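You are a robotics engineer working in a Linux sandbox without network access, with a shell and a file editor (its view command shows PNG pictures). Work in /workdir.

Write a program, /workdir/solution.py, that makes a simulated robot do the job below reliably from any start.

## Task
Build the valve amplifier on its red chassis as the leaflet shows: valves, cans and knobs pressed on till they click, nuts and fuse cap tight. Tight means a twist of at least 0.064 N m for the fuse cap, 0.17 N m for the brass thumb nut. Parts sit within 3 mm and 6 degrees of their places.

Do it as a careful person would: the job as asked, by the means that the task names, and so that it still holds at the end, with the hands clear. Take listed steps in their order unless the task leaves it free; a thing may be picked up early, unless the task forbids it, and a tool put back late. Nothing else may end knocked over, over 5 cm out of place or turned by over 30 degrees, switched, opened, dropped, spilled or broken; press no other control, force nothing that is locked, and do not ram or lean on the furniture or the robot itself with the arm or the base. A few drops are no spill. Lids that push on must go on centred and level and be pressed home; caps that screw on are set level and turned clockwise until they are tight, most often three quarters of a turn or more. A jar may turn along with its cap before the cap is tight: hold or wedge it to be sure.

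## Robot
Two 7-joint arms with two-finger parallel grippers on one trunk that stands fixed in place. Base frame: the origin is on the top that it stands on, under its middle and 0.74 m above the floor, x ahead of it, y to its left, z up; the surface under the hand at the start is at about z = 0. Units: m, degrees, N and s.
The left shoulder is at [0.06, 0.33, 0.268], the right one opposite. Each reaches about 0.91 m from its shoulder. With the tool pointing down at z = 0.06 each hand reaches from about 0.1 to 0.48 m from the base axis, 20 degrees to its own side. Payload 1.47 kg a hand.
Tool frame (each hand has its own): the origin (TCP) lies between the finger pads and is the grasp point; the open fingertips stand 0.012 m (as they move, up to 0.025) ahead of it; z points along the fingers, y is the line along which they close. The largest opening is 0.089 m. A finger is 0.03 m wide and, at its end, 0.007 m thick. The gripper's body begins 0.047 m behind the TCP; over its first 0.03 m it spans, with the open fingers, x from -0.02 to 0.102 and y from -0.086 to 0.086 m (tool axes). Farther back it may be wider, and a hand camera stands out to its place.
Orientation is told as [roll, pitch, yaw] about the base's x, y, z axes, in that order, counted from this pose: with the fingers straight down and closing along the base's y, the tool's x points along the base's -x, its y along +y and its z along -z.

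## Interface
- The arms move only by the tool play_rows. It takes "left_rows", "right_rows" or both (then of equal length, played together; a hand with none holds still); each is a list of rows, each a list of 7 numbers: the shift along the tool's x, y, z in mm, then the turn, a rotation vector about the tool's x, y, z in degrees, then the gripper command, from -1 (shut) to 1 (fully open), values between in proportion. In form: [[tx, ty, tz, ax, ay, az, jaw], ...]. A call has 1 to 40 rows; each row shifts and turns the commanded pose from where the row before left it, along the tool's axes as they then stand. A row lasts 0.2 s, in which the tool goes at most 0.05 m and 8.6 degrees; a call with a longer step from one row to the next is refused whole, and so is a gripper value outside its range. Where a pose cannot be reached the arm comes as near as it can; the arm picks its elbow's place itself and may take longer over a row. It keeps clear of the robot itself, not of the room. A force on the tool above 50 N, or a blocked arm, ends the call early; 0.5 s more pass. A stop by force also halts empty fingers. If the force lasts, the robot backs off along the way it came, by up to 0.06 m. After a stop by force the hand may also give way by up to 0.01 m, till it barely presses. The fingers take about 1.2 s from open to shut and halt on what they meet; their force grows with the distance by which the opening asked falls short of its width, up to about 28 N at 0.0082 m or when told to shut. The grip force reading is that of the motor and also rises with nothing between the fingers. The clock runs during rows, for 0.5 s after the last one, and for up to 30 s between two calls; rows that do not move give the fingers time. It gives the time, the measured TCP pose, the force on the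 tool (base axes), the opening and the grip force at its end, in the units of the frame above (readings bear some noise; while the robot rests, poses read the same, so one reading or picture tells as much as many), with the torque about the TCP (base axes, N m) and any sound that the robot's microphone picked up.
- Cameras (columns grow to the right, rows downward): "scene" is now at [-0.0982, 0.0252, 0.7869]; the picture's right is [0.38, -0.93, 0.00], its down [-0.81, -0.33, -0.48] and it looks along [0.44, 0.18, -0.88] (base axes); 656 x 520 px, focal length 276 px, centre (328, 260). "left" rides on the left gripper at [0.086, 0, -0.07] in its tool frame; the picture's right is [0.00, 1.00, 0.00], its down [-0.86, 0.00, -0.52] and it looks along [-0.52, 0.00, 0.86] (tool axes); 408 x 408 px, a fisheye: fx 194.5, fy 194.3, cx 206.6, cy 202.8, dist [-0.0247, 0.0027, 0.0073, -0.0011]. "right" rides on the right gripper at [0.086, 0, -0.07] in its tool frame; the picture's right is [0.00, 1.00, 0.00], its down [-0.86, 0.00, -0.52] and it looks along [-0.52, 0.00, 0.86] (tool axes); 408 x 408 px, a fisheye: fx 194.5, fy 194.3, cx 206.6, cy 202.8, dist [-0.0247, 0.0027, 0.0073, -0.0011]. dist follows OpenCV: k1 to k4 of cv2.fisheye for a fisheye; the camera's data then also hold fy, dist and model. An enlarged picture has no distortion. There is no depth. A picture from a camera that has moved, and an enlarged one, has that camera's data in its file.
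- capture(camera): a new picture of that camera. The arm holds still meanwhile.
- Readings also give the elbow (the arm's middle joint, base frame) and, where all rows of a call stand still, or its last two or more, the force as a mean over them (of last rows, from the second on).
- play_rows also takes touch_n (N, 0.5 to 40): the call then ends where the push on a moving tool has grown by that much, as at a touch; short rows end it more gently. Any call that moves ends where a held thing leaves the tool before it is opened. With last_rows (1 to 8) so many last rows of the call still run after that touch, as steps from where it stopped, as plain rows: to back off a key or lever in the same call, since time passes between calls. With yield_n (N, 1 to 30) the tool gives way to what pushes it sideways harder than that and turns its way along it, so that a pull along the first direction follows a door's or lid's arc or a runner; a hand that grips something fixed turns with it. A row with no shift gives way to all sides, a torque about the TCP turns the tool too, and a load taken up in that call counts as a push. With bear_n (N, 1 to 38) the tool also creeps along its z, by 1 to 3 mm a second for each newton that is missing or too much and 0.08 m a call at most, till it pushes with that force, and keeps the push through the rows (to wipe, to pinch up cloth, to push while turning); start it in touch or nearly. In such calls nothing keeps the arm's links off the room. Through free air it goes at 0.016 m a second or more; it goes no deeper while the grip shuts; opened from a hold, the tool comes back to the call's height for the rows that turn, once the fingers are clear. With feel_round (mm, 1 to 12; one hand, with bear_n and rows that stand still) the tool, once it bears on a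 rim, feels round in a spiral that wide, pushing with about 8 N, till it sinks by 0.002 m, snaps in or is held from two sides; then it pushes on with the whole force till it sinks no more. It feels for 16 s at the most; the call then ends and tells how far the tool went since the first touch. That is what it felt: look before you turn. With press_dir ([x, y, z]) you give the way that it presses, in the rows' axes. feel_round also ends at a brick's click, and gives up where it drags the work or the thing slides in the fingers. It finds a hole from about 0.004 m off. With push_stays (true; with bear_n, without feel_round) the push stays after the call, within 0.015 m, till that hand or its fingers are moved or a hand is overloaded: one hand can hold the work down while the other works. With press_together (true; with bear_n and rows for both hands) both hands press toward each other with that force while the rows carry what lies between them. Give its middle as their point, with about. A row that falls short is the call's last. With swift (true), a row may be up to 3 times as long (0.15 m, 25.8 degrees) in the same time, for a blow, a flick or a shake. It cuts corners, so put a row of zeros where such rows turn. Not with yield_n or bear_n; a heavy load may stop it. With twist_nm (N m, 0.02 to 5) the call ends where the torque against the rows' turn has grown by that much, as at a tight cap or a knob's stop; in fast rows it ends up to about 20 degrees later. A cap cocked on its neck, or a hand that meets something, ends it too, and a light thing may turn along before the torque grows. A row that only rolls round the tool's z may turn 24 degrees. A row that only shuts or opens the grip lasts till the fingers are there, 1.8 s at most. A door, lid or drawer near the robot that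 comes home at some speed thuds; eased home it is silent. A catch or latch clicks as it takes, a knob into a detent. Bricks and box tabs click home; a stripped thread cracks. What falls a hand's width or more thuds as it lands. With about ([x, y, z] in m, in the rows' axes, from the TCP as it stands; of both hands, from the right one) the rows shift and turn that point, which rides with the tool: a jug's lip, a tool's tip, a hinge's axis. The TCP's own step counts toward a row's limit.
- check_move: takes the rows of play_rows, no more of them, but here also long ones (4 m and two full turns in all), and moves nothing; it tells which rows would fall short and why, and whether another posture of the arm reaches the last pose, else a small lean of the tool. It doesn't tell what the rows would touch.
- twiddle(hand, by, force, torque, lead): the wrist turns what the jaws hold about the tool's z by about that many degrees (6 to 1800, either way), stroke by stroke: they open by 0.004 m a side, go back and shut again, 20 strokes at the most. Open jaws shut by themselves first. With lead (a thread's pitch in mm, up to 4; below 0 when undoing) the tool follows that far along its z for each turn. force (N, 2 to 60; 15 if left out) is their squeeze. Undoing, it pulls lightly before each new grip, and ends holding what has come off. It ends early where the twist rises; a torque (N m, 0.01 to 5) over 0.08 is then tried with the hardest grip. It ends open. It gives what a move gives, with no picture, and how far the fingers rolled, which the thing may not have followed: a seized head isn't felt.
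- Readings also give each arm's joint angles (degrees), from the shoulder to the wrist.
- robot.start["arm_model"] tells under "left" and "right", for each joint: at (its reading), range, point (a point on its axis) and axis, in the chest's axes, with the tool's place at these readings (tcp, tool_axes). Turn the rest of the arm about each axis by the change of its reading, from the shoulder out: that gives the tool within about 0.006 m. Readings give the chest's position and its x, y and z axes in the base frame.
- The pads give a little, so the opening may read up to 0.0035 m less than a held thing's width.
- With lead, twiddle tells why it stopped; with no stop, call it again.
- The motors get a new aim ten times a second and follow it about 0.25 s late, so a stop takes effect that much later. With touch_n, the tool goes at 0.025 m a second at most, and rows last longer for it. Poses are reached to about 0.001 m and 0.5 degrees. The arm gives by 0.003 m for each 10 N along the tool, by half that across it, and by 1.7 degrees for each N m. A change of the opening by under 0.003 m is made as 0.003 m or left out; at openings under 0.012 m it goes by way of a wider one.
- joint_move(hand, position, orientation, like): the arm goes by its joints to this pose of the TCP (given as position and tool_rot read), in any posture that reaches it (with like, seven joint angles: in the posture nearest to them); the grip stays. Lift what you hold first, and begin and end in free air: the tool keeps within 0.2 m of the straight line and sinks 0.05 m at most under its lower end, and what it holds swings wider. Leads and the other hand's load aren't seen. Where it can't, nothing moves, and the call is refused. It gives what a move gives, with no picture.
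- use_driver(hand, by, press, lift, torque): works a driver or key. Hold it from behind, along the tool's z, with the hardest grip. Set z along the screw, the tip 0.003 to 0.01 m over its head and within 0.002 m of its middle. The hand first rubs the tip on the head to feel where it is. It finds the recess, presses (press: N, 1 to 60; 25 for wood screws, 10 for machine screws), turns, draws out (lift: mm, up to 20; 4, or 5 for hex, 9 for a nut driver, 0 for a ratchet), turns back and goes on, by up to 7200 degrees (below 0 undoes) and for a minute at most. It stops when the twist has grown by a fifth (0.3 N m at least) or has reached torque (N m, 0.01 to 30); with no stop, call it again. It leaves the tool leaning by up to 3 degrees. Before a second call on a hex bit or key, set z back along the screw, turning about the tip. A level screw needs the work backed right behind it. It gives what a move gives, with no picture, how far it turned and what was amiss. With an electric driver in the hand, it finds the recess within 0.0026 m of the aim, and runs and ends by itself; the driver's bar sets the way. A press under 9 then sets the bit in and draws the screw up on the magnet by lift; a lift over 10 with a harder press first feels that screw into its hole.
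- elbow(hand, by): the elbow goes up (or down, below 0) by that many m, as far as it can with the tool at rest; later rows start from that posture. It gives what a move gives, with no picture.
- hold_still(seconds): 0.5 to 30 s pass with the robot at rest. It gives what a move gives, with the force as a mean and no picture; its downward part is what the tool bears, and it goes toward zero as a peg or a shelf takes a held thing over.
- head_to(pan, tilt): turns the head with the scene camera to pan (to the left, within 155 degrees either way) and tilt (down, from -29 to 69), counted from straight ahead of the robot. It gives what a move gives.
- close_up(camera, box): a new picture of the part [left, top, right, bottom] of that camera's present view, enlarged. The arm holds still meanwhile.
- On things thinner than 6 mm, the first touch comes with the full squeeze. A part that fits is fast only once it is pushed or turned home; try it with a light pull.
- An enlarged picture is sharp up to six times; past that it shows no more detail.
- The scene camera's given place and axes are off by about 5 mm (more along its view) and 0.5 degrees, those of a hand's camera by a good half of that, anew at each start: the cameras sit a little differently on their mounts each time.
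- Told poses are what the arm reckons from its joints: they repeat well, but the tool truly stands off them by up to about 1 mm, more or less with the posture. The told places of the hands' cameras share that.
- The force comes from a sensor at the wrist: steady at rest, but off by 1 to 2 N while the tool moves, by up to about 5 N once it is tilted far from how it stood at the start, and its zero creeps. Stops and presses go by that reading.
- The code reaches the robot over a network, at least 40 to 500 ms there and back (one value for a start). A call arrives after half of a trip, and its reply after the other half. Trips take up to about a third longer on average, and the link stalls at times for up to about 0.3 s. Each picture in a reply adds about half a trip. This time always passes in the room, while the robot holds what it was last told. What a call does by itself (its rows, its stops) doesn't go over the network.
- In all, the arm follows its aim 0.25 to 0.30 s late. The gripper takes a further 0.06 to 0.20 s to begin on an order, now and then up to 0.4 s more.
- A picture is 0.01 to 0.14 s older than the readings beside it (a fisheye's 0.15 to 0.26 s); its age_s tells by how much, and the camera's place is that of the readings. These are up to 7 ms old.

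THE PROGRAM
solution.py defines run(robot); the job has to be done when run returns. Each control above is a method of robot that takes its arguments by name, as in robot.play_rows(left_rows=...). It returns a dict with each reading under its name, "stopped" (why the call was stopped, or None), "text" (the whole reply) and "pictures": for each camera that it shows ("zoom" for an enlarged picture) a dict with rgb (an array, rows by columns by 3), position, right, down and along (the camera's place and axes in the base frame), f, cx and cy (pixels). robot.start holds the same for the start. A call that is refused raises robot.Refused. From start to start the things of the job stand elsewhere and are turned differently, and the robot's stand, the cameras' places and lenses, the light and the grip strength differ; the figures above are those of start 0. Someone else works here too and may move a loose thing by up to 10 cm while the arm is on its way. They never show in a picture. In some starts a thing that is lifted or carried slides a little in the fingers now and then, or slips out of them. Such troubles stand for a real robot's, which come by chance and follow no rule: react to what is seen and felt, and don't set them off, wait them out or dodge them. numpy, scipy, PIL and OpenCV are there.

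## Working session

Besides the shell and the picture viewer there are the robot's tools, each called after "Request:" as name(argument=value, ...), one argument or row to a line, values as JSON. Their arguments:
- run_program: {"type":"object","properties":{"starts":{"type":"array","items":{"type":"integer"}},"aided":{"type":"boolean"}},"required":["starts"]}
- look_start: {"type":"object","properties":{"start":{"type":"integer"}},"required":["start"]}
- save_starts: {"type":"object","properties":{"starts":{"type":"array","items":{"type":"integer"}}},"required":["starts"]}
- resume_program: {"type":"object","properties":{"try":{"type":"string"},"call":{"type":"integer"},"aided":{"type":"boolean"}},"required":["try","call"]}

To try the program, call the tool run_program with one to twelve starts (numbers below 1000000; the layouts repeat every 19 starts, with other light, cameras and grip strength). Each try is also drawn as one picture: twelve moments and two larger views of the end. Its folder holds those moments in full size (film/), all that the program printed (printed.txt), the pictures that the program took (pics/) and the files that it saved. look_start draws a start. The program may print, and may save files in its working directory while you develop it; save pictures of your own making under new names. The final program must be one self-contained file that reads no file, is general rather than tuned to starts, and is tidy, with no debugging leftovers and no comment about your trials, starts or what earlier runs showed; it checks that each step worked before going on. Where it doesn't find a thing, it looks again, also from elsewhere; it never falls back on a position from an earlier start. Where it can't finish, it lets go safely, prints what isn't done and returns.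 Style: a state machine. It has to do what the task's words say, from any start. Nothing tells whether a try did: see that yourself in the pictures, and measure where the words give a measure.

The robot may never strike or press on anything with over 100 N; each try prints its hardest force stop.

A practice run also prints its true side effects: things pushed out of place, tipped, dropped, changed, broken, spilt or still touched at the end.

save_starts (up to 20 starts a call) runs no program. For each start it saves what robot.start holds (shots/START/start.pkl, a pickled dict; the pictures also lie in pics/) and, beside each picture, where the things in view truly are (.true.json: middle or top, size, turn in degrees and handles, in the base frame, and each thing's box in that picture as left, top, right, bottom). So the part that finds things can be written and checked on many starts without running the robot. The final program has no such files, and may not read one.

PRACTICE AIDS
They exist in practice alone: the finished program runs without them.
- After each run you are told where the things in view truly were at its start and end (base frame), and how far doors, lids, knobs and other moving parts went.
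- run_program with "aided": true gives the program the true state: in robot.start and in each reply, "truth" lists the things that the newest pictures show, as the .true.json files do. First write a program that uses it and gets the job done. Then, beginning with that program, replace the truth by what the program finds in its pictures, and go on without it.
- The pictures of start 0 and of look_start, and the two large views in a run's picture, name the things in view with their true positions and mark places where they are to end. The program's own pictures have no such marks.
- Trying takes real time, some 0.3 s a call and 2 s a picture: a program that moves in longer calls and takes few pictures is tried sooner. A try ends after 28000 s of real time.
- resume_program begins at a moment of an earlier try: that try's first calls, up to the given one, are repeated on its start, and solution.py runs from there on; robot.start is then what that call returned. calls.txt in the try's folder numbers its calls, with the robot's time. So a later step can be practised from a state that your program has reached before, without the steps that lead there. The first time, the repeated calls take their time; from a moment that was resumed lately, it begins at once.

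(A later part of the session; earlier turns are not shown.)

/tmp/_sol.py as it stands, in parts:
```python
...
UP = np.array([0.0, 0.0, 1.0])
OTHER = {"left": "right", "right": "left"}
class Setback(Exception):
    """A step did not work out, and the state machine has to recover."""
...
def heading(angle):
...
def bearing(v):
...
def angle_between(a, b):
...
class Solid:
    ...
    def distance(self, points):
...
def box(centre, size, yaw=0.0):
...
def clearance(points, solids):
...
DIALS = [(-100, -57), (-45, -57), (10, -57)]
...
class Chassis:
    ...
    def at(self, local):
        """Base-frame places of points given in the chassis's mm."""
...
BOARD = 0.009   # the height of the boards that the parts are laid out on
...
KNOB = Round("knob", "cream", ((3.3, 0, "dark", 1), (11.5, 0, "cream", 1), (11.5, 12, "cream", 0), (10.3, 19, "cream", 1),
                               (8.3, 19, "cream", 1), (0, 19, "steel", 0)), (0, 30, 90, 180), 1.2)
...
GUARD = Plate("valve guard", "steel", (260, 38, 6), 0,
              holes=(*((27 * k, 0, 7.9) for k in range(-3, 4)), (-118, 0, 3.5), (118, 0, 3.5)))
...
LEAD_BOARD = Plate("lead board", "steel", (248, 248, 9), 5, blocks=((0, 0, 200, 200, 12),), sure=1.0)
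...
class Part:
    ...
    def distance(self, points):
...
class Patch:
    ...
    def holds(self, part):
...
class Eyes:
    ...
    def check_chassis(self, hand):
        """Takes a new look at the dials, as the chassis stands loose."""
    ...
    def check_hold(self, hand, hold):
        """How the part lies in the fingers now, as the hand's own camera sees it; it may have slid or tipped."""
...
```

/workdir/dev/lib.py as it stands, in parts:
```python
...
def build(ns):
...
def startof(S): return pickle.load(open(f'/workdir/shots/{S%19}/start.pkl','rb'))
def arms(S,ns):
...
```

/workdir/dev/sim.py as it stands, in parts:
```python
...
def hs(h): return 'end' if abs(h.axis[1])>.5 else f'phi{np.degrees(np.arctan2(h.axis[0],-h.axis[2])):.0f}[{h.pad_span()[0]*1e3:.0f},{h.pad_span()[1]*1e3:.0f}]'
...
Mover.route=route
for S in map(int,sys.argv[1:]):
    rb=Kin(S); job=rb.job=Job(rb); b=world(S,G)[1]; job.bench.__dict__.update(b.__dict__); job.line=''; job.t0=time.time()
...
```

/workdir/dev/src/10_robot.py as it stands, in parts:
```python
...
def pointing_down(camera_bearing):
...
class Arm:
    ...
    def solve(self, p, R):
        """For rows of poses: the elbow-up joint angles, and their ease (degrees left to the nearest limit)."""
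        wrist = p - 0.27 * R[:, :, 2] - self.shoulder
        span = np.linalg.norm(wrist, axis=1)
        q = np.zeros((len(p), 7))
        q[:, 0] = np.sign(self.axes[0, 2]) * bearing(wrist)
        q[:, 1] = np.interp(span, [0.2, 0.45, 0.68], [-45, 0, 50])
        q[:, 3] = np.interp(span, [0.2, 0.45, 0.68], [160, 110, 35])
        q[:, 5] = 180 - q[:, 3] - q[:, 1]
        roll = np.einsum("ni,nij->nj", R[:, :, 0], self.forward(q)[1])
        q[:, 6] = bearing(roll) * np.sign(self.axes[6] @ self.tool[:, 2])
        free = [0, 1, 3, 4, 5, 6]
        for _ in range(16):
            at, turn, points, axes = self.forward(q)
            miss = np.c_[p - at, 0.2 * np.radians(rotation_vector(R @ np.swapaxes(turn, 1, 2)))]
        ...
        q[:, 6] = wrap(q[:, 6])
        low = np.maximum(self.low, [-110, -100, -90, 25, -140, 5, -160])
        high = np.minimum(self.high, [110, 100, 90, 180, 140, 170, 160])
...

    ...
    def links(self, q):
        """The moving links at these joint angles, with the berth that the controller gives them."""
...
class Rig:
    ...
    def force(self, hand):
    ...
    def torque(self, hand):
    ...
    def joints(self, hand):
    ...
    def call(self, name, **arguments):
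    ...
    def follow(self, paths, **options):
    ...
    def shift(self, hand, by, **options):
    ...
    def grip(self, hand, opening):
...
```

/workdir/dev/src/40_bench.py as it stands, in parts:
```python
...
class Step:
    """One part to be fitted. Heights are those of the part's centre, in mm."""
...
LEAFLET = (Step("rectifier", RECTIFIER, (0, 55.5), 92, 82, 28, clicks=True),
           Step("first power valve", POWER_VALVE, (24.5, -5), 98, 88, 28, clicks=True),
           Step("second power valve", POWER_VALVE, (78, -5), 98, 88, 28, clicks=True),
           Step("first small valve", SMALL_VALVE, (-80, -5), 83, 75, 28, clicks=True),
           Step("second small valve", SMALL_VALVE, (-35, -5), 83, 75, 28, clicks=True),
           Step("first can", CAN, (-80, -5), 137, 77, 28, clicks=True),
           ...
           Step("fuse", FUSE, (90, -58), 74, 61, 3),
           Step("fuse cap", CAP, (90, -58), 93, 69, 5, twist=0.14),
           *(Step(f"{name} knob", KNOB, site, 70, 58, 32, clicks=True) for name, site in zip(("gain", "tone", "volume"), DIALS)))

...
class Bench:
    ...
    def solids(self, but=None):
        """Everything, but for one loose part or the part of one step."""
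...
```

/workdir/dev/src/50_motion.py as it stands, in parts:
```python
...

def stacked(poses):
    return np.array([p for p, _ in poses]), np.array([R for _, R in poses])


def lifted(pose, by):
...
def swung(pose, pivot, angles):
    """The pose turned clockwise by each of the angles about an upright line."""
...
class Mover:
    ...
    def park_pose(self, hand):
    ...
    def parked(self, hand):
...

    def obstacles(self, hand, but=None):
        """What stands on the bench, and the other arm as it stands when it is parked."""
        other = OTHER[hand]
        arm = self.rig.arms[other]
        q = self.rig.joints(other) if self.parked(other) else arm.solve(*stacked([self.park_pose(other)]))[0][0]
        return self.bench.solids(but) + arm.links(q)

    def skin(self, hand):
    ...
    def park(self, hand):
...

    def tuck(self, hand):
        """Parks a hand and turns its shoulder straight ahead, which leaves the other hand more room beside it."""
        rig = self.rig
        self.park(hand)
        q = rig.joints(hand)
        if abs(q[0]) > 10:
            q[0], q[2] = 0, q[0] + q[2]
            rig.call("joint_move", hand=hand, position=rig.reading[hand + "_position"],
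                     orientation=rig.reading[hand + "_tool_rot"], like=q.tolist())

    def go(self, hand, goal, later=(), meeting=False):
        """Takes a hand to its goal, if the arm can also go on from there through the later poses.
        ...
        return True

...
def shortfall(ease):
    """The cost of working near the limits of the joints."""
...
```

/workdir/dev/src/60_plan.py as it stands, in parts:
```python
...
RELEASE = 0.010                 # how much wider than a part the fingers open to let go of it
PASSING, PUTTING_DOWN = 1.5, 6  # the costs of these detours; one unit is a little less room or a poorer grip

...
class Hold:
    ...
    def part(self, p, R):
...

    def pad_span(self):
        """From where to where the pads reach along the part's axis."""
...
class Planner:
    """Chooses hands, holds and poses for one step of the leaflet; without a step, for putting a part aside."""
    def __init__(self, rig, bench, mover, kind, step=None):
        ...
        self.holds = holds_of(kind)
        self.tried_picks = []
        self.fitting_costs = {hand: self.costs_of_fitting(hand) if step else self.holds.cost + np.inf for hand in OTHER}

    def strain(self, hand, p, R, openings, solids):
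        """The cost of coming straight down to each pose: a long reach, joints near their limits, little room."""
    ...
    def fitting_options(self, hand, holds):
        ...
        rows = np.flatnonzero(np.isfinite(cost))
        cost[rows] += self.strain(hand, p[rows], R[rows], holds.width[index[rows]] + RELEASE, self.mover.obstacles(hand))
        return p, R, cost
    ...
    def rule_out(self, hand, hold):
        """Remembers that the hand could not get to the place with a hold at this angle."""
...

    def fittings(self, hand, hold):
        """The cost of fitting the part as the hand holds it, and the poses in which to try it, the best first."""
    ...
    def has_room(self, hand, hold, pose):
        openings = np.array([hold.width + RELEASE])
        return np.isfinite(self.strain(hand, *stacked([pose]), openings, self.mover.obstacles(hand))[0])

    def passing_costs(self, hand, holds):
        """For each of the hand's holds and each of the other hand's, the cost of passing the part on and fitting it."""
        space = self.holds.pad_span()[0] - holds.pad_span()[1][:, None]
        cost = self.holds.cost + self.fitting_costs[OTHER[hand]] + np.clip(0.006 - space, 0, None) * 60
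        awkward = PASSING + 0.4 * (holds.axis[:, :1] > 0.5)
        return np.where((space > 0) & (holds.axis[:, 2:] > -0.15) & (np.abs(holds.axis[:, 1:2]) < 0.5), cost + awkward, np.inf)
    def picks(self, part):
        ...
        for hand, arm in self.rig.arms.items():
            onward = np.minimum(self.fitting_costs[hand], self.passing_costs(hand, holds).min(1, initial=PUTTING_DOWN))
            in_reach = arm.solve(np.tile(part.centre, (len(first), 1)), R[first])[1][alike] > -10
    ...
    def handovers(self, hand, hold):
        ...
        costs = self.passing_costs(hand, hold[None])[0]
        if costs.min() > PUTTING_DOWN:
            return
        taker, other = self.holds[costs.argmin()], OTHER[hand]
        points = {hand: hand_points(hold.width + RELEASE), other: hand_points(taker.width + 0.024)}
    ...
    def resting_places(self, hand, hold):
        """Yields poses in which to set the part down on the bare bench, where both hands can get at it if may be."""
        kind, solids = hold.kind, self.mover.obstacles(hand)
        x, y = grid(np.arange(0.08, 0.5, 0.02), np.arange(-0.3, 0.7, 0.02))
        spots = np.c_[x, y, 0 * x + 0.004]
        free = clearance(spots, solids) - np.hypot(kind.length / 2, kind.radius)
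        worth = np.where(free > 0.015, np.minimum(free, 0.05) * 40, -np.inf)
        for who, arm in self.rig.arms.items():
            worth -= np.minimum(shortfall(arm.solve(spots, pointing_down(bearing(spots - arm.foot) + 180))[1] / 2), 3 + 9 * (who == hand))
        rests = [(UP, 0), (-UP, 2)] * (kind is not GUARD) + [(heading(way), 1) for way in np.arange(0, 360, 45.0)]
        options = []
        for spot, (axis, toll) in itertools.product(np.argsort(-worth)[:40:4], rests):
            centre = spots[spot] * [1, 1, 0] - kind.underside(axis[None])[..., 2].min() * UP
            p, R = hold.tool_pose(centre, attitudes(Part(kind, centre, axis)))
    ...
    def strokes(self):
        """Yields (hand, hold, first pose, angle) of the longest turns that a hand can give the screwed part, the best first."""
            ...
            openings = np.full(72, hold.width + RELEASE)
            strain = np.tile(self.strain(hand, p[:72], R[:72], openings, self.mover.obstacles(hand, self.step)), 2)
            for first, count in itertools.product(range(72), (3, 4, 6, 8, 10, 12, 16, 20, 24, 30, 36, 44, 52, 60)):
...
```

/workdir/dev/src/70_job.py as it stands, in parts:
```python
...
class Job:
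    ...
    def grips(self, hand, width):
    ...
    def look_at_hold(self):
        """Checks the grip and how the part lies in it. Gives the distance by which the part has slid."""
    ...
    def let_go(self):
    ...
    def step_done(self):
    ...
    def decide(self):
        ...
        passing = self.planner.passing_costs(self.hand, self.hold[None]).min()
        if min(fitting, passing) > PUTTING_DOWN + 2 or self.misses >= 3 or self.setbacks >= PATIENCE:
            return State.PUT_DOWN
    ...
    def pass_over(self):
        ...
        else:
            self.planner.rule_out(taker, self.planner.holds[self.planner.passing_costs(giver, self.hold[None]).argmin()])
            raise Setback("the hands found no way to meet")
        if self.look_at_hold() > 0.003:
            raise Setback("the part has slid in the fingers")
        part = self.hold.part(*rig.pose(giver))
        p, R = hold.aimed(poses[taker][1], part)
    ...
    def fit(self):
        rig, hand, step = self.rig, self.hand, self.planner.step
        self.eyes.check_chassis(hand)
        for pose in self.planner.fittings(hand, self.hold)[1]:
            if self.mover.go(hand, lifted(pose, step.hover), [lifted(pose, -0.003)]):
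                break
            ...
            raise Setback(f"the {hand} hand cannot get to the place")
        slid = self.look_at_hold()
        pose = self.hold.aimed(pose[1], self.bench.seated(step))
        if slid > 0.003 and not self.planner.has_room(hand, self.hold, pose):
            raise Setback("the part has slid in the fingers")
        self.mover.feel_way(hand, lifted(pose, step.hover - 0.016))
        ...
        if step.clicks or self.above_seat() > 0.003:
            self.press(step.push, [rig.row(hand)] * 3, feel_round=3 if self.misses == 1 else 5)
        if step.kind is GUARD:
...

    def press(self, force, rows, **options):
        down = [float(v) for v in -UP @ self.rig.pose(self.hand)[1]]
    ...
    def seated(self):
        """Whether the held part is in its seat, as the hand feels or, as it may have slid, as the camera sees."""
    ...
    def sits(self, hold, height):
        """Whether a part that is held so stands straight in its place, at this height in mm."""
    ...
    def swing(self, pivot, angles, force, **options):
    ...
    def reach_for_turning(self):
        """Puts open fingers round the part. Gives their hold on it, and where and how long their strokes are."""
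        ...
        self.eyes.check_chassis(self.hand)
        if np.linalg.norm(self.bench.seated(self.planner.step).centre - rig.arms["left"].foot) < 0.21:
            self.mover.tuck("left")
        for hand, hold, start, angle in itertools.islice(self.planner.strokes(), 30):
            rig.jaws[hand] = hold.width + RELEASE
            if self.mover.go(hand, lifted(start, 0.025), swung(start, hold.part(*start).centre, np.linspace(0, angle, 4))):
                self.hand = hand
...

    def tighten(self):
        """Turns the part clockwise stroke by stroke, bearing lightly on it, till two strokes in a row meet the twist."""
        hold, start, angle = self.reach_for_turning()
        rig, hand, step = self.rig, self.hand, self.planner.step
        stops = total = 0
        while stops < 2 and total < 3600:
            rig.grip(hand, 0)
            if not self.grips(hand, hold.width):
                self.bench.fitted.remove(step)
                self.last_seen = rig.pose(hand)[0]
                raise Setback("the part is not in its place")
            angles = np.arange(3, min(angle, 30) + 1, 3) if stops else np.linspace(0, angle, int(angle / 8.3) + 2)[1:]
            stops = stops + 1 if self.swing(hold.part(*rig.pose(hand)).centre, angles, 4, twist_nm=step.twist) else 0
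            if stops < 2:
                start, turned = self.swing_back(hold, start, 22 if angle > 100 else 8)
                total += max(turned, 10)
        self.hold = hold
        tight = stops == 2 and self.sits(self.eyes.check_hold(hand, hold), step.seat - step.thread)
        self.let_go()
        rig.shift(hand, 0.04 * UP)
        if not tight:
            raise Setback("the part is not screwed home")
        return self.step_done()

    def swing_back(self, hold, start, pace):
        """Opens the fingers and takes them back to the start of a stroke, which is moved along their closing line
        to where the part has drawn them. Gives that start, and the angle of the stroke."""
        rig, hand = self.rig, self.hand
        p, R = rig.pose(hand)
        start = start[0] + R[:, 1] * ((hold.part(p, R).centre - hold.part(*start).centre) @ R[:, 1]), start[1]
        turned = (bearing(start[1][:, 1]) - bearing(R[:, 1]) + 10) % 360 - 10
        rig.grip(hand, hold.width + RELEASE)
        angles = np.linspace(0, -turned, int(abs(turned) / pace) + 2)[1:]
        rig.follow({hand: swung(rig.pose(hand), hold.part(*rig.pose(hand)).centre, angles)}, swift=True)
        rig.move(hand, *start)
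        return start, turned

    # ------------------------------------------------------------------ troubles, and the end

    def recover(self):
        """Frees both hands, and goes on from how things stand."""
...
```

```bash
cd /workdir/runs; grep -il "cap" 009*/printed.txt 010*/printed.txt 011*/printed.txt 012*/printed.txt; grep -i -B1 -A14 "twiddle" 009_start*/printed.txt | cut -c1-260 | head -60
```

```text
009_start62/printed.txt
010_start43/printed.txt
009_start24/printed.txt-53 dn t 61.4 r [269.1, 107.9, 177.2] [0.0, 0.1, -140.1] F [-1.3, -2.6, 6.2] T [-0.07, 0.01, 0.0] w 0.0 22.3
009_start24/printed.txt:54 twiddle t 63.5 r [268.8, 106.9, 177.2] [0.0, 0.0, -140.1] F [-0.2, -0.4, 0.7] T [-0.01, -0.01, 0.0] w 0.0 22.4 fingers rolled: 0.0 strokes: 0 stopped: the jaws are shut, and hold nothing
009_start24/printed.txt-['head pan, tilt: [28.5, 66.3]', 'fingers rolled: 0.0', 'strokes: 0', 'stopped: the jaws are shut, and hold nothing']
009_start24/printed.txt-   truth [('valve gua', [0.27, 0.226, 0.138], -90.0, 0), ('brass thu', [0.272, -0.175, 0.016], -16.0, 0), ('brass thu', [0.079, -0.127, 0.007], 168.0, 0)]
009_start24/printed.txt:56 twiddle t 65.6 r [268.9, 107.0, 177.3] [-0.1, 0.1, -140.1] F [-0.1, -0.1, 0.2] T [0.0, -0.01, 0.01] w 0.0 22.4 fingers rolled: 0.0 strokes: 0 stopped: the jaws are shut, and hold nothing
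009_start24/printed.txt-['head pan, tilt: [28.5, 66.3]', 'fingers rolled: 0.0', 'strokes: 0', 'stopped: the jaws are shut, and hold nothing']
009_start24/printed.txt-   truth [('valve gua', [0.27, 0.226, 0.138], -90.0, 0), ('brass thu', [0.272, -0.175, 0.016], -16.0, 0), ('brass thu', [0.079, -0.127, 0.007], 168.0, 0)]
009_start24/printed.txt:58 twiddle t 67.8 r [268.9, 107.1, 177.3] [-0.1, 0.1, -140.1] F [-0.2, -0.1, 0.2] T [0.0, -0.03, 0.0] w 0.0 23.0 fingers rolled: 0.0 strokes: 0 stopped: the jaws are shut, and hold nothing
009_start24/printed.txt-['head pan, tilt: [28.5, 66.3]', 'fingers rolled: 0.0', 'strokes: 0', 'stopped: the jaws are shut, and hold nothing']
009_start24/printed.txt-   truth [('valve gua', [0.27, 0.226, 0.138], -90.0, 0), ('brass thu', [0.272, -0.175, 0.016], -16.0, 0), ('brass thu', [0.079, -0.127, 0.007], 168.0, 0)]
009_start24/printed.txt:60 twiddle t 70.0 r [268.9, 107.1, 177.3] [-0.1, 0.1, -140.1] F [-0.2, 0.0, 0.3] T [0.0, -0.02, 0.01] w 0.0 22.1 fingers rolled: 0.0 strokes: 0 stopped: the jaws are shut, and hold nothing
009_start24/printed.txt-['head pan, tilt: [28.5, 66.3]', 'fingers rolled: 0.0', 'strokes: 0', 'stopped: the jaws are shut, and hold nothing']
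009_start24/printed.txt-   truth [('valve gua', [0.27, 0.226, 0.138], -90.0, 0), ('brass thu', [0.272, -0.175, 0.016], -16.0, 0), ('brass thu', [0.079, -0.127, 0.007], 168.0, 0)]
009_start24/printed.txt-62 open t 71.6 r [268.9, 106.9, 176.9] [0.0, 0.1, -140.0] F [-0.4, 0.3, 0.1] T [-0.05, -0.06, 0.01] w 0.0503 0.0
009_start24/printed.txt-198.97922253608704
--
009_start62/printed.txt-56 dn t 57.5 l [217.7, 134.3, 100.5] [0.0, 0.1, 119.8] F [-1.8, 1.7, 8.9] T [0.15, 0.05, 0.0] w 0.0228 27.8
009_start62/printed.txt:57 twiddle t 100.1 l [216.1, 132.6, 100.7] [-0.4, 0.1, 78.9] F [-0.1, 0.3, -0.4] T [-0.03, -0.01, 0.0] w 0.0347 0.1 fingers rolled: 270.0 strokes: 6
009_start62/printed.txt-   truth [('fuse cap', [0.216, 0.132, 0.069], -58.0, 0)]
009_start62/printed.txt:59 twiddle t 112.0 l [215.9, 132.1, 100.6] [-0.3, 0.4, 67.5] F [0.2, -0.1, 0.1] T [0.01, 0.02, 0.0] w 0.0347 0.0 fingers rolled: 11.0 strokes: 2 stopped: the twist at the wrist rose to the torque asked for
009_start62/printed.txt-   truth [('fuse cap', [0.216, 0.132, 0.069], -70.0, 0)]
009_start62/printed.txt:61 twiddle t 123.9 l [216.0, 132.4, 100.4] [-0.3, 0.9, 66.9] F [0.0, 0.1, -0.3] T [0.0, 0.0, 0.01] w 0.0347 0.0 fingers rolled: 1.0 strokes: 2 stopped: the twist at the wrist rose to the torque asked for
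009_start62/printed.txt-   truth [('fuse cap', [0.216, 0.132, 0.069], -73.0, 0)]
009_start62/printed.txt-63 open t 125.2 l [216.0, 132.4, 100.4] [-0.3, 0.9, 66.9] F [0.0, -0.2, -0.2] T [0.05, 0.01, 0.01] w 0.0499 0.0
009_start62/printed.txt-314.0538902282715
```

```bash
cd /workdir/runs; cut -c1-200 009_start62/printed.txt | tail -22 | head -13; grep -n "twiddle" 009_start62/solution.py | cut -c1-220; grep -A12 -i "cap" 010_start43/printed.txt | cut -c1-170 | tail -32
```

```text
35 gripped t 37.7 r [249.1, -87.9, 41.1] [-0.1, 0.0, 77.5] F [0.1, -0.1, 0.3] T [0.02, 0.02, 0.0] w 0.0228 27.5
37 stationA t 41.1 r [269.7, 13.5, 181.9] [0.1, -44.8, 89.8] F [-0.2, 0.2, 0.1] T [-0.03, 0.0, -0.03] w 0.0228 27.7
37 stationB t 41.1 l [269.4, 89.4, 229.1] [44.6, -0.1, 179.8] F [-0.5, -0.2, -0.6] T [-0.06, -0.03, 0.06] w 0.0389 0.0
[87.6, -89.7, -65.0, 167.0, -52.7, 52.2, 71.7] [8.9, -31.2, 39.8, 158.0, 87.6, 45.2, 73.3]
41 in t 42.5 l [269.3, 57.8, 196.9] [44.7, 0.0, -179.9] F [-0.3, 0.3, -0.3] T [-0.05, -0.01, 0.03] w 0.0389 0.1
42 Bgrip t 44.2 l [269.5, 57.5, 197.1] [44.7, 0.0, -179.9] F [0.0, 1.1, -0.3] T [-0.01, 0.01, -0.12] w 0.0228 28.4
42  t 44.2 r [269.6, 13.7, 182.7] [0.1, -44.8, 89.8] F [-0.1, -0.5, 0.5] T [0.0, 0.0, 0.11] w 0.0228 28.0
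44 Aopen t 45.6 l [269.5, 57.3, 197.3] [44.8, 0.0, -179.9] F [-0.3, -0.1, -0.1] T [0.01, -0.01, 0.04] w 0.0228 28.3
51 over t 53.4 l [217.3, 134.8, 105.7] [0.0, 0.1, 119.7] F [0.1, 0.0, -0.5] T [0.01, 0.02, 0.01] w 0.0228 27.4
52 dn t 54.2 l [217.5, 134.5, 104.2] [0.0, 0.1, 119.7] F [0.0, -0.3, -0.4] T [0.05, 0.0, 0.01] w 0.0228 28.1
53 dn t 55.1 l [217.2, 134.7, 103.2] [0.0, 0.1, 119.7] F [-0.1, 0.0, -0.3] T [0.0, -0.01, 0.0] w 0.0228 28.2
54 dn t 55.9 l [217.5, 134.6, 100.7] [0.0, 0.1, 119.7] F [-0.2, -0.3, -0.1] T [0.04, -0.01, 0.01] w 0.0228 28.2
55 dn t 56.7 l [217.6, 134.4, 100.6] [0.0, 0.1, 119.8] F [-0.4, -0.3, 2.0] T [0.02, -0.01, 0.01] w 0.0228 28.3
166:            r=b.call('twiddle',hand=h,by=270,lead=1.0,torque=0.22); b.show(h,'twiddle'); print(r['text'].split('\n')[-4:]); b.truth('brass thumb nut','valve guard')
184:            r=b.call('twiddle',hand=h,by=270,lead=1.0,torque=0.1); b.show(h,'twiddle'); b.truth('fuse cap')
   truth [('fuse', [0.216, 0.135, 0.061], 0.0, 0), ('fuse cap', [0.216, 0.135, 0.069], 64.0, 0)]
54  t 94.7 l [217.4, 135.3, 93.9] [-0.3, 0.3, -0.2] F [-0.3, -0.2, 0.0] T [0.02, -0.03, 0.0] w 0.0312 0.0
   truth [('fuse cap', [0.216, 0.135, 0.069], 64.0, 0)]
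57 turn t 97.9 l [216.1, 136.3, 93.1] [-0.2, 0.3, -26.8] F [-0.2, -0.1, 0.2] T [0.02, -0.03, 0.0] w 0.0312 0.1 stopped in row 11 (left hand): the torque grew by the amoun
155.7101469039917
```

```bash
cd /workdir/dev/src; python - <<'EOF'
def sub(f,a,b):
    s=open(f).read(); assert s.count(a)==1,(f,a,s.count(a)); open(f,'w').write(s.replace(a,b))
sub('40_bench.py','93, 69, 5, twist=0.14)','93, 69, 5, twist=0.12, thread=3)')
sub('10_robot.py','[-110, -100, -90, 25, -140, 5, -160]','[-110, -100, -90, 35, -140, 5, -160]')
sub('70_job.py','feel_round=3 if self.misses == 1 else 5','feel_round=4 if self.misses == 1 else 5')
sub('70_job.py','''        if self.look_at_hold() > 0.003:
            raise Setback("the part has slid in the fingers")
''','''        slid = self.look_at_hold()
        if slid > 0.007 or slid > 0.002 and hold.pad_span()[0] < self.hold.pad_span()[1] + 0.001:
            raise Setback("the part has slid in the fingers")
''')
s=open('70_job.py').read()
a=s.index('    def tighten(self):'); b=s.index('    def swing_back')
s=s[:a]+'''    def tighten(self):
        """Turns the part clockwise stroke by stroke, bearing lightly on it, till it is felt to stand the twist."""
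        hold, start, angle = self.reach_for_turning()
        rig, hand, step = self.rig, self.hand, self.planner.step
        stiff, tight, total = False, False, 0
        while not tight and total < 3600:
            slack = self.twist(hold)
            rig.grip(hand, 0)
            if not self.grips(hand, hold.width):
                self.bench.fitted.remove(step)
                self.last_seen = rig.pose(hand)[0]
                raise Setback("the part is not in its place")
            if stiff:
                stiff, tight = False, self.winds_up(hold, min(angle, 30), slack + step.twist)
            else:
                angles = np.linspace(0, angle, int(angle / 8.3) + 2)[1:]
                stiff = self.swing(hold.part(*rig.pose(hand)).centre, angles, 4, twist_nm=step.twist)
            if not tight:
                start, turned = self.swing_back(hold, start, 22 if angle > 100 else 8)
                total += max(turned, 10)
        self.hold = hold
        home = tight and self.sits(self.eyes.check_hold(hand, hold), step.seat - step.thread)
        self.let_go()
        rig.shift(hand, 0.04 * UP)
        if not home:
            raise Setback("the part is not screwed home")
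        return self.step_done()

    def twist(self, hold):
        """The torque that the wrist reads about the axis of a part that is held so."""
        rig, R = self.rig, self.rig.pose(self.hand)[1]
        return (rig.torque(self.hand) @ R - np.cross(hold.centre, rig.force(self.hand) @ R)) @ hold.axis

    def winds_up(self, hold, angle, twist):
        """Turns on by little steps, for the angle at most. Tells whether the part then stands the twist at rest."""
        for _ in range(int(angle / 1.5)):
            pose = self.rig.pose(self.hand)
            self.rig.follow({self.hand: swung(pose, hold.part(*pose).centre, [1.5] * 3)})
            if self.twist(hold) > twist:
                return True
        return False

'''+s[b:]
open('70_job.py','w').write(s)

sub('60_plan.py','PASSING, PUTTING_DOWN = 1.5, 6  # the costs of these detours; one unit is a little less room or a poorer grip',
 '''PASSING, STANDING, LAYING = 1.5, 6, 10   # the costs of passing a part on, and of putting it down upright or otherwise;
                                         # one unit is a little less room or a poorer grip''')
sub('60_plan.py','''    def pad_span(self):''','''    def putting_cost(self):
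        return self.cost + np.where(self.axis[..., 2] < -0.6, STANDING, LAYING)

    def pad_span(self):''')
sub('60_plan.py','''    def passing_costs(self, hand, holds):
        """For each of the hand's holds and each of the other hand's, the cost of passing the part on and fitting it."""
        space = self.holds.pad_span()[0] - holds.pad_span()[1][:, None]
        cost = self.holds.cost + self.fitting_costs[OTHER[hand]] + np.clip(0.006 - space, 0, None) * 60
''','''    def onward_costs(self, hand):
        """For each hold, the cost of fitting the part from it or of putting it down for a better one."""
        return np.minimum(self.fitting_costs[hand], self.holds.putting_cost())

    def passing_costs(self, hand, holds):
        """For each of the hand's holds and each of the other hand's, the cost of passing the part on, and of what follows."""
        space = self.holds.pad_span()[0] - holds.pad_span()[1][:, None]
        cost = self.holds.cost + self.onward_costs(OTHER[hand]) + np.clip(0.006 - space, 0, None) * 60
        cost[:, self.untakeable[OTHER[hand]] | (self.holds.axis[:, 2] > -0.6)] = np.inf
''')
sub('60_plan.py','''        self.tried_picks = []
''','''        self.tried_picks = []
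        self.untakeable = {hand: np.full(len(self.holds.cost), step is None) for hand in OTHER}
''')
sub('60_plan.py','onward = np.minimum(self.fitting_costs[hand], self.passing_costs(hand, holds).min(1, initial=PUTTING_DOWN))',
 'onward = np.minimum(self.onward_costs(hand), self.passing_costs(hand, holds).min(1))')
sub('60_plan.py','''        if costs.min() > PUTTING_DOWN:
            return
''','')
sub('70_job.py','''        if min(fitting, passing) > PUTTING_DOWN + 2 or self.misses''','''        if min(fitting, passing) > self.hold.putting_cost() + 1.5 or self.misses''')
sub('70_job.py','''            self.planner.rule_out(taker, self.planner.holds[self.planner.passing_costs(giver, self.hold[None]).argmin()])
''','''            self.planner.rule_out_passing(giver, self.hold)
''')
sub('60_plan.py','''    def fittings(self, hand, hold):''','''    def rule_out_passing(self, hand, hold):
        """Remembers that the other hand found no way to take the part over at the angle that seemed best."""
        best = self.passing_costs(hand, hold[None]).argmin()
        self.untakeable[OTHER[hand]] |= angle_between(self.holds.axis, self.holds.axis[best]) < 8

    def fittings(self, hand, hold):''')
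sub('60_plan.py','''rests = [(UP, 0), (-UP, 2)] * (kind is not GUARD) + [(heading(way), 1) for''','''rests = [(UP, 0), (-UP, 4)] * (kind is not GUARD) + [(heading(way), 3) for''')
EOF
grep -n "PUTTING_DOWN" *.py; cd ..; K=12 V=1 timeout 500 python sim.py 101 105 114
```

```text
101 gain knob  pick L phi-45[-8,39] lean45 | fit lean45 | t=38 cpu=6
Not done: tone knob, volume knob
101 t=256 calls=101 cpu=24  pick L phi180[-41,-4] lean0 | pass_over phi-0[-3,34] | put_down | pick R phi0[-7,30] lean0 | put_down | pick R phi0[-7,30] lean0 | put_down | pick R phi0[-7,30] lean0 | put_down | pick R phi0[-7,30] lean0 | put_down | pick R phi0[-7,30] lean0 | put_down | pick R phi15[-6,37] lean15 | put_down | pick R phi0[-7,30] lean0 | put_down |
105 gain knob  pick L phi165[-45,-2] lean15 | pass_over phi0[-1,36] | put_down | pick L phi0[-7,30] lean0 | fit lean0 | t=81 cpu=8
105 tone knob  pick L phi0[-6,31] lean0 | fit lean0 | t=112 cpu=14
105 volume knob  pick L phi30[-8,39] lean30 | fit lean30 | t=143 cpu=19
The amplifier is built.
105 t=146 calls=55 cpu=19 
114 gain knob  pick L phi-45[-12,36] lean30 | fit lean45 | t=34 cpu=6
114 tone knob  pick L phi-180[-41,-4] lean14 | pass_over phi0[-3,34] | fit lean0 | t=79 cpu=12
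114 volume knob  pick L phi0[-7,30] lean0 | fit lean0 | t=109 cpu=18
The amplifier is built.
114 t=112 calls=45 cpu=18 /tmp/_sol.py:309: UserWarning: Gimbal lock detected. Setting third angle to zero since it is not possible to uniquely determine all angles.
  self.call("play_rows", **{hand + "_rows": some[first:first + 40] for hand, some in rows.items()}, **options)
```

```bash
cd /workdir/dev/src; python - <<'EOF'
def sub(f,a,b):
    s=open(f).read(); assert s.count(a)==1,(f,a,s.count(a)); open(f,'w').write(s.replace(a,b))
sub('60_plan.py','''    def putting_cost(self):
        return self.cost + np.where(self.axis[..., 2] < -0.6, STANDING, LAYING)

''','')
sub('60_plan.py','= 1.5, 6, 10   #','= 1.5, 5, 9    #')
sub('60_plan.py','''    def onward_costs(self, hand):''','''    def putting_costs(self, holds):
        """The cost of putting the part down from each hold, and of fitting it from the best hold after that."""
        best = min(10, *(costs.min() for costs in self.fitting_costs.values()))
        return holds.cost + best + np.where(holds.axis[..., 2] < -0.6, STANDING, LAYING)

    def onward_costs(self, hand):''')
sub('60_plan.py','self.holds.putting_cost())','self.putting_costs(self.holds))')
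sub('70_job.py','self.hold.putting_cost() + 1.5','self.planner.putting_costs(self.hold)')
EOF
cd ..; cat > dbg.py <<'EOF'
_pd=Job.put_down
def pd(self):
    r=_pd(self); pl=self.planner; print('   put at',self.bench.loose[-1].centre*1e3,self.bench.loose[-1].axis,{h:(round(c.min(),1),hs(pl.holds[c.argmin()])) for h,c in pl.fitting_costs.items()}); return r
Job.put_down=pd
EOF
python - <<'EOF'
s=open('sim.py').read()
s=s.replace("for S in map(int,sys.argv[1:]):","if os.environ.get('X'): exec(open('dbg.py').read())\nfor S in map(int,sys.argv[1:]):")
open('sim.py','w').write(s)
EOF
X=1 K=12 V=1 timeout 500 python sim.py 101 2>&1 | cut -c1-300
```

```text
101 gain knob  pick L phi-45[-8,39] lean45 | fit lean45 | t=38 cpu=5
/tmp/_sol.py:309: UserWarning: Gimbal lock detected. Setting third angle to zero since it is not possible to uniquely determine all angles.
  self.call("play_rows", **{hand + "_rows": some[first:first + 40] for hand, some in rows.items()}, **options)
   put at [ 440.  -300.     9.5] [0. 0. 1.] {'left': (np.float64(inf), 'phi0[-22,16]'), 'right': (np.float64(inf), 'phi0[-22,16]')}
   put at [ 440.  -300.     9.5] [0. 0. 1.] {'left': (np.float64(inf), 'phi0[-22,16]'), 'right': (np.float64(inf), 'phi0[-22,16]')}
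   put at [ 440.  -300.     9.5] [0. 0. 1.] {'left': (np.float64(inf), 'phi0[-22,16]'), 'right': (np.float64(inf), 'phi0[-22,16]')}
   put at [ 440.  -300.     9.5] [0. 0. 1.] {'left': (np.float64(inf), 'phi0[-22,16]'), 'right': (np.float64(inf), 'phi0[-22,16]')}
   put at [ 440.  -300.     9.5] [0. 0. 1.] {'left': (np.float64(inf), 'phi0[-22,16]'), 'right': (np.float64(inf), 'phi0[-22,16]')}
   put at [ 440.  -300.     9.5] [0. 0. 1.] {'left': (np.float64(inf), 'phi0[-22,16]'), 'right': (np.float64(inf), 'phi0[-22,16]')}
   put at [ 300.  -300.     9.5] [0. 0. 1.] {'left': (np.float64(inf), 'phi0[-22,16]'), 'right': (np.float64(inf), 'phi0[-22,16]')}
   put at [ 440.  -300.     9.5] [0. 0. 1.] {'left': (np.float64(inf), 'phi0[-22,16]'), 'right': (np.float64(inf), 'phi0[-22,16]')}
Not done: tone knob, volume knob
101 t=258 calls=101 cpu=23  pick L phi180[-41,-4] lean0 | pass_over phi-0[-3,34] | put_down | pick R phi0[-7,30] lean0 | put_down | pick R phi0[-7,30] lean0 | put_down | pick R phi0[-7,30] lean0 | put_down | pick R phi0[-7,30] lean0 | put_down | pick R phi0[-7,30] lean0 | put_down | pick R phi15[-6,
```

```bash
cd /workdir/dev/src; python - <<'EOF'
def sub(f,a,b):
    s=open(f).read(); assert s.count(a)==1,(f,a,s.count(a)); open(f,'w').write(s.replace(a,b))
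sub('40_bench.py','''*(Step(f"{name} knob", KNOB, site, 70, 58, 32, clicks=True) for name, site in zip(("gain", "tone", "volume"), DIALS)))''',
'''Step("middle knob", KNOB, DIALS[1], 70, 58, 32, clicks=True),
           Step("left knob", KNOB, DIALS[0], 70, 58, 32, clicks=True),
           Step("right knob", KNOB, DIALS[2], 70, 58, 32, clicks=True))''')
sub('60_plan.py','''on the bare bench, where both hands can get at it if may be."""''','''on the bench or on a mat, where both hands can get at it if may be."""''')
sub('60_plan.py','''        spots = np.c_[x, y, 0 * x + 0.004]
        free = clearance(spots, solids) - np.hypot(kind.length / 2, kind.radius)
''','''        spots = np.c_[x, y, 0 * x]
        mats = [board.solids()[0] for board in self.bench.boards.values() if board.kind is not LEAD_BOARD]
        from_edges = np.array([replace(mat, half=mat.half + UP).distance(spots) for mat in mats] + [x + 1])
        spots[:, 2] = BOARD * (from_edges.min(0) < 0)
        others = [solid for solid in solids if not any(np.array_equal(solid.centre, mat.centre) for mat in mats)]
        free = np.minimum(clearance(spots + 0.004 * UP, others), np.abs(from_edges).min(0)) - np.hypot(kind.length / 2, kind.radius)
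''')
sub('60_plan.py','''            worth -= np.minimum(shortfall(arm.solve(spots, pointing_down(bearing(spots - arm.foot) + 180))[1] / 2), 3 + 9 * (who == hand))
''','''            ease = arm.solve(spots, pointing_down(bearing(spots - arm.foot) + 180))[1]
            worth -= np.minimum(shortfall(ease / 2), 3 + 9 * (who == hand))
            worth -= 15 * np.maximum(0, 0.27 - np.linalg.norm(spots - arm.foot, axis=1))
''')
sub('60_plan.py','centre = spots[spot] * [1, 1, 0] - kind','centre = spots[spot] - kind')
EOF
cd ..; cat > feas.py <<'EOF'
from lib import *
build(globals()); G=globals()
cv2.setNumThreads(1)
def hs(h): return 'end' if abs(h.axis[1])>.5 else f'{np.degrees(np.arctan2(h.axis[0],-h.axis[2])):.0f}'
class K(FakeRobot):
    def __init__(s,S): s.start=startof(S)
job=Job(K(100)); b=job.bench; b.lost=False; b.leaflet=box([.6,.19,.135],[.2,.45,.27])
for x,y,yaw in eval(sys.argv[1]):
    b.chassis=Chassis(x,y,yaw); o=f'{x} {y} {yaw}:'
    for i in eval(sys.argv[2]):
        st=LEAFLET[i]; b.fitted=list(LEAFLET[:i]); pl=Planner(job.rig,b,job.mover,st.kind,st)
        h=min(OTHER,key=lambda h:pl.fitting_costs[h].min()); c=pl.fitting_costs[h]
        o+=f' {i}:{h[0].upper()}{hs(pl.holds[c.argmin()])}={c.min():.1f}' if np.isfinite(c.min()) else f' {i}:NONE'
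        if st.twist:
            b.fitted.append(st); s=next(pl.strokes(),None); o+=f'/{s[0][0].upper()}{hs(s[1])},{s[3]:.0f}' if s else '/NOSTROKE'
    print(o,flush=True)
EOF
export OMP_NUM_THREADS=1 OPENBLAS_NUM_THREADS=1
(timeout 560 python feas.py "[(.25,.225,a) for a in range(180,360,20)]" "[8,9,10,11,12,13,14]" > /tmp/a.txt 2>&1 &) ; timeout 560 python feas.py "[(.28,.24,a) for a in range(180,360,20)]" "[8,9,10,11,12,13,14]" > /tmp/b.txt 2>&1; sleep 5; cat /tmp/a.txt /tmp/b.txt
```

```text
0.25 0.225 180: 8:L0=0.2/L0,260 9:L0=0.7/L-15,120 10:L-30=2.2 11:L-45=2.1/L-60,30 12:L0=0.4 13:L0=0.2 14:L15=1.5
0.25 0.225 200: 8:L0=0.2/L0,260 9:L0=0.4/L0,260 10:NONE 11:NONE/NOSTROKE 12:L0=0.8 13:L0=0.2 14:L30=2.2
0.25 0.225 220: 8:L0=0.2/L0,300 9:L0=0.2/L0,260 10:L-45=3.7 11:L-45=4.2/NOSTROKE 12:R0=1.5 13:L0=0.5 14:L45=3.2
0.25 0.225 240: 8:L0=0.2/L0,300 9:L0=0.2/L0,260 10:L-30=2.1 11:L-30=2.0/NOSTROKE 12:L45=4.3 13:R0=1.1 14:NONE
0.25 0.225 260: 8:L0=0.2/L0,260 9:L0=0.2/L0,260 10:R0=0.4 11:R0=0.3/R0,40 12:NONE 13:L-45=3.0 14:L-45=3.0
0.25 0.225 280: 8:L0=0.4/L0,260 9:L0=0.2/L0,260 10:L0=0.2 11:L0=0.1/L0,40 12:L-45=2.8 13:NONE 14:R0=1.9
0.25 0.225 300: 8:L0=0.6/L-15,120 9:L0=0.2/L0,300 10:L0=0.2 11:L0=0.1/L-15,60 12:L-30=2.0 13:L-45=3.5 14:R0=0.5
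0.25 0.225 320: 8:L-15=1.1/NOSTROKE 9:L0=0.2/L0,260 10:L0=0.2 11:L0=0.1/L15,60 12:L-15=1.5 13:L-30=2.0 14:R0=0.5
0.25 0.225 340: 8:L-15=1.0/L-15,20 9:L0=0.3/L0,260 10:L0=0.2 11:L0=0.1/L-15,60 12:R0=0.5 13:L-15=1.5 14:L0=0.3
0.28 0.24 180: 8:L0=0.3/L0,120 9:L0=0.6/L-15,120 10:L-30=1.7 11:L-30=1.6/L-45,30 12:L0=0.2 13:L0=0.2 14:L0=0.9
0.28 0.24 200: 8:L0=0.2/L0,120 9:L0=0.3/L0,260 10:L-45=2.7 11:L-45=2.4/L-60,15 12:L0=0.3 13:L0=0.2 14:R0=1.4
0.28 0.24 220: 8:L0=0.2/L0,260 9:L0=0.2/L0,260 10:L-45=3.5 11:L-45=3.9/NOSTROKE 12:L0=0.8 13:L0=0.2 14:L-45=2.8
0.28 0.24 240: 8:L0=0.2/L0,260 9:L0=0.2/L0,300 10:L-30=2.4 11:L-30=2.4/NOSTROKE 12:R0=1.0 13:L0=0.7 14:NONE
0.28 0.24 260: 8:L0=0.2/L0,260 9:L0=0.2/L0,260 10:R0=0.5 11:R0=0.4/R0,40 12:NONE 13:R0=1.2 14:L-45=3.2
0.28 0.24 280: 8:L0=0.2/L0,260 9:L0=0.2/L0,260 10:L0=0.2 11:L0=0.1/L0,40 12:L-45=2.9 13:NONE 14:R0=0.6
0.28 0.24 300: 8:L0=0.4/L0,260 9:L0=0.3/L0,300 10:L0=0.2 11:L0=0.1/L-15,60 12:L-30=2.0 13:L-45=3.4 14:R0=0.6
0.28 0.24 320: 8:L0=0.6/L-15,120 9:L0=0.3/L0,260 10:L0=0.2 11:L0=0.1/L15,60 12:L-15=1.4 13:L-30=2.0 14:L0=0.4
0.28 0.24 340: 8:L-15=0.9/L-15,120 9:L0=0.3/L0,150 10:L0=0.2 11:L0=0.1/L15,60 12:R0=0.6 13:L-15=1.5 14:L0=0.2
```

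```bash
cd /workdir/runs; cat 024_start105/printed.txt | cut -c1-200; grep -A3 "joint_move" 026_start111/log.txt | head -5 | cut -c1-250
```

```text
[-45.   -5.3   0.  114.3  -0.   71.1   0. ] [-36.5  -5.4  -8.2 114.3  -1.   71.1   0.5]
J1 0 [ -1.1  -7.3 -41.6 114.4  -5.3  71.1   4.2] [0.3782, 0.6483, 0.2793] 1.6s
   over  105:ok 114:ok 103:ok 111:1234567o0.02 113:234567o0.022 118:1234567o0.01
   away  105:234567o0.024 114:7o0.0 103:ok 111:1234567o0.02 113:234567o0.022 118:1234567o0.01
J1 30 [ 25.2 -13.7 -64.4 114.1 -13.   72.5  10.4] [0.3773, 0.648, 0.2792] 2.5s
   over  105:ok 114:ok 103:ok 111:56o0.024 113:1234567o0.014 118:ok
   away  105:1234567o0.003 114:7o0.0 103:ok 111:56o0.023 113:1234567o0.013 118:ok
J1 60 [  56.1   19.6 -110.   113.8   19.1   73.9  -15.6] [0.3782, 0.6484, 0.28] 2.9s
   over  105:1234567o0.062 114:1234567o0.056 103:12o0.039 111:1234567o0.087 113:1234567o0.122 118:1234567o0.083
   away  105:1234567o0.059 114:1234567o0.055 103:1o0.032 111:1234567o0.086 113:1234567o0.119 118:1234567o0.082
J1 90 [  81.1    9.  -129.3  114.5    7.2   71.2   -6.1] [0.3776, 0.6483, 0.2795] 2.5s
   over  105:ok 114:ok 103:ok 111:1234567o0.004 113:1234567o0.029 118:234567o0.025
   away  105:1234567o0.019 114:7o0.0 103:ok 111:1234567o0.004 113:1234567o0.028 118:234567o0.025
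J1 120 [ 111.6    6.  -157.7  114.6    2.2   70.8   -2. ] [0.3772, 0.6486, 0.2796] 2.5s
   over  105:ok 114:ok 103:ok 111:234567o0.029 113:1234567o0.018 118:ok
   away  105:1234567o0.012 114:7b0.0 103:ok 111:1234567o0.003 113:1234567o0.02 118:ok
J1 None [-45.9  -5.2   0.8 114.2   0.1  71.2  -0.4] [0.3776, 0.6485, 0.2795] 4.9s
148 244.2 joint_move hand=left position=[0.38, 0.65, 0.28] orientation=[-0.3, 0.1, -134.9] like=[0.0, -5.7, -45.7, 114.2, 1.4, 71.2, -1.1]  L [377.6,648.3,281.9] [-0.2,0.2,-134.9] F[0.1,-0.1,-0.1] T[0.02,0.02,0.01] w33.3/0.1 q[-1,-8,-41,114,-6,71,4]
149 244.2 check_move right_rows=30  every row is in reach
150 249.9 play_rows right_rows=19 swift=True  R [197.9,267.7,125.5] [0.2,-0.3,-69.9] F[0.0,0.0,-0.2] T[0.02,-0.01,-0.01] w33.3/0.0 q[63,35,18,88,-12,60,-26]
151 252.3 play_rows right_rows=9 touch_n=4  R [198.1,267.9,101.7] [0.1,0.2,-70.0] F[-0.1,0.0,0.1] T[0.01,-0.01,0.0] w33.3/0.1 q[63,36,18,90,-12,56,-26]
```

```bash
cd /workdir/dev/src; python - <<'EOF'
def sub(f,a,b,n=1):
    s=open(f).read(); assert s.count(a)==n,(f,a,s.count(a)); open(f,'w').write(s.replace(a,b))
sub('10_robot.py','[-110, -100, -90, 35, -140, 5, -160]','[-110, -100, -90, 30, -140, 5, -160]')
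sub('50_motion.py','''    def obstacles(self, hand, but=None):
        """What stands on the bench, and the other arm as it stands when it is parked."""
        other = OTHER[hand]
        arm = self.rig.arms[other]
        q = self.rig.joints(other) if self.parked(other) else arm.solve(*stacked([self.park_pose(other)]))[0][0]
        return self.bench.solids(but) + arm.links(q)
''','''    def parked_joints(self, hand, tucked=False):
        """An arm that is tucked in has its shoulder turned clockwise, so that its housing points away from the work."""
        q = self.rig.arms[hand].solve(*stacked([self.park_pose(hand)]))[0][0]
        if tucked:
            q[0], q[2] = TUCK, q[0] - TUCK
        return q

    def obstacles(self, hand, but=None, tucked=False):
        """What stands on the bench, and the other arm as it stands when it is parked."""
        other = OTHER[hand]
        q = self.rig.joints(other) if self.parked(other) and not tucked else self.parked_joints(other, tucked)
        return self.bench.solids(but) + self.rig.arms[other].links(q)
''')
s=open('50_motion.py').read()
a=s.index('    def tuck(self'); b=s.index('    def go(self')
s=s[:a]+'''    def tuck(self, hand):
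        self.park(hand)
        reading = self.rig.reading
        if abs(self.rig.joints(hand)[0] - TUCK) > 10:
            self.rig.call("joint_move", hand=hand, position=reading[hand + "_position"], orientation=reading[hand + "_tool_rot"],
                          like=self.parked_joints(hand, True).tolist())

'''+s[b:]
s=s.replace("\n\n\ndef stacked","\nTUCK = 25        # the first joint's angle in an arm that is tucked in\n\n\ndef stacked")
open('50_motion.py','w').write(s)
sub('60_plan.py','''    def strain(self, hand, p, R, openings, solids):''','''    def needs_tuck(self, hand):
        """Whether the part's place is so close to the other arm's foot that that arm has to be tucked in."""
        return hand == "right" and np.linalg.norm(self.bench.chassis.at([*self.step.site, 0]) - self.rig.arms["left"].foot) < 0.21

    def round_place(self, hand):
        """What a hand has to keep clear of at the part's place."""
        return self.mover.obstacles(hand, self.step, self.needs_tuck(hand))

    def strain(self, hand, p, R, openings, solids):''')
sub('60_plan.py','holds.width[index[rows]] + RELEASE, self.mover.obstacles(hand))','holds.width[index[rows]] + RELEASE, self.round_place(hand))')
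sub('60_plan.py','openings, self.mover.obstacles(hand))[0])','openings, self.round_place(hand))[0])')
sub('60_plan.py','openings, self.mover.obstacles(hand, self.step)), 2)','openings, self.round_place(hand)), 2)')
sub('70_job.py','''        if np.linalg.norm(self.bench.seated(self.planner.step).centre - rig.arms["left"].foot) < 0.21:
            self.mover.tuck("left")
        for hand, hold, start, angle in itertools.islice(self.planner.strokes(), 30):
''','''        for hand, hold, start, angle in itertools.islice(self.planner.strokes(), 30):
            self.make_room(hand)
''')
sub('70_job.py','''        self.eyes.check_chassis(hand)
''','''        self.eyes.check_chassis(hand)
        self.make_room(hand)
''')
sub('70_job.py','''    def press(self, force''','''    def make_room(self, hand):
        if self.planner.needs_tuck(hand):
            self.mover.tuck(OTHER[hand])

    def press(self, force''')
EOF
cd ..; export OMP_NUM_THREADS=1 OPENBLAS_NUM_THREADS=1
(timeout 560 python feas.py "[(.25,.225,a) for a in range(180,360,20)]" "[8,10,11,12,13,14]" > /tmp/a.txt 2>&1 &) ; timeout 560 python feas.py "[(.28,.24,a) for a in range(180,360,20)]" "[8,10,11,12,13,14]" > /tmp/b.txt 2>&1; sleep 8; cat /tmp/a.txt /tmp/b.txt
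```

```text
0.25 0.225 180: 8:L0=0.2/L0,260 10:L-30=2.2 11:L-45=2.1/L-60,30 12:L0=0.4 13:L0=0.2 14:R0=0.9
0.25 0.225 200: 8:L0=0.2/L0,260 10:NONE 11:NONE/NOSTROKE 12:L0=0.8 13:L0=0.2 14:R0=0.8
0.25 0.225 220: 8:L0=0.2/L0,300 10:R0=1.4 11:R0=0.8/R0,15 12:R0=0.9 13:L0=0.5 14:R0=0.7
0.25 0.225 240: 8:L0=0.2/L0,300 10:R0=0.5 11:R0=0.4/R0,40 12:R0=0.9 13:R0=1.1 14:R0=0.7
0.25 0.225 260: 8:L0=0.2/L0,260 10:R0=0.4 11:R0=0.3/R0,40 12:R0=0.8 13:R0=1.1 14:R0=0.6
0.25 0.225 280: 8:L0=0.4/L0,260 10:L0=0.2 11:L0=0.1/L0,40 12:R0=0.7 13:NONE 14:R0=0.5
0.25 0.225 300: 8:L0=0.6/L-15,120 10:L0=0.2 11:L0=0.1/L-15,60 12:R0=0.6 13:L-45=3.5 14:R0=0.5
0.25 0.225 320: 8:L-15=1.1/NOSTROKE 10:L0=0.2 11:L0=0.1/L15,60 12:R0=0.5 13:L-30=2.0 14:R0=0.5
0.25 0.225 340: 8:L-15=1.0/L-15,20 10:L0=0.2 11:L0=0.1/L-15,60 12:R0=0.5 13:R0=0.6 14:L0=0.3
0.28 0.24 180: 8:L0=0.3/L0,120 10:R0=1.0 11:R0=1.0/L-45,30 12:L0=0.2 13:L0=0.2 14:L0=0.9
0.28 0.24 200: 8:L0=0.2/L0,120 10:R0=0.7 11:R0=0.6/R0,40 12:L0=0.3 13:L0=0.2 14:R0=0.9
0.28 0.24 220: 8:L0=0.2/L0,260 10:R0=0.6 11:R0=0.5/R0,40 12:L0=0.8 13:L0=0.2 14:R0=0.8
0.28 0.24 240: 8:L0=0.2/L0,260 10:R0=0.5 11:R0=0.4/R15,60 12:R0=1.0 13:L0=0.7 14:R0=0.7
0.28 0.24 260: 8:L0=0.2/L0,260 10:R0=0.5 11:R0=0.4/R0,40 12:R0=0.9 13:R0=1.2 14:R0=0.7
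0.28 0.24 280: 8:L0=0.2/L0,260 10:L0=0.2 11:L0=0.1/L0,40 12:R0=0.8 13:R0=1.0 14:R0=0.6
0.28 0.24 300: 8:L0=0.4/L0,260 10:L0=0.2 11:L0=0.1/L-15,60 12:R0=0.7 13:R0=1.0 14:R0=0.6
0.28 0.24 320: 8:L0=0.6/L-15,120 10:L0=0.2 11:L0=0.1/L15,60 12:R0=0.6 13:R15=1.5 14:L0=0.4
0.28 0.24 340: 8:L-15=0.9/L-15,120 10:L0=0.2 11:L0=0.1/L15,60 12:R0=0.6 13:R0=0.6 14:L0=0.2
```

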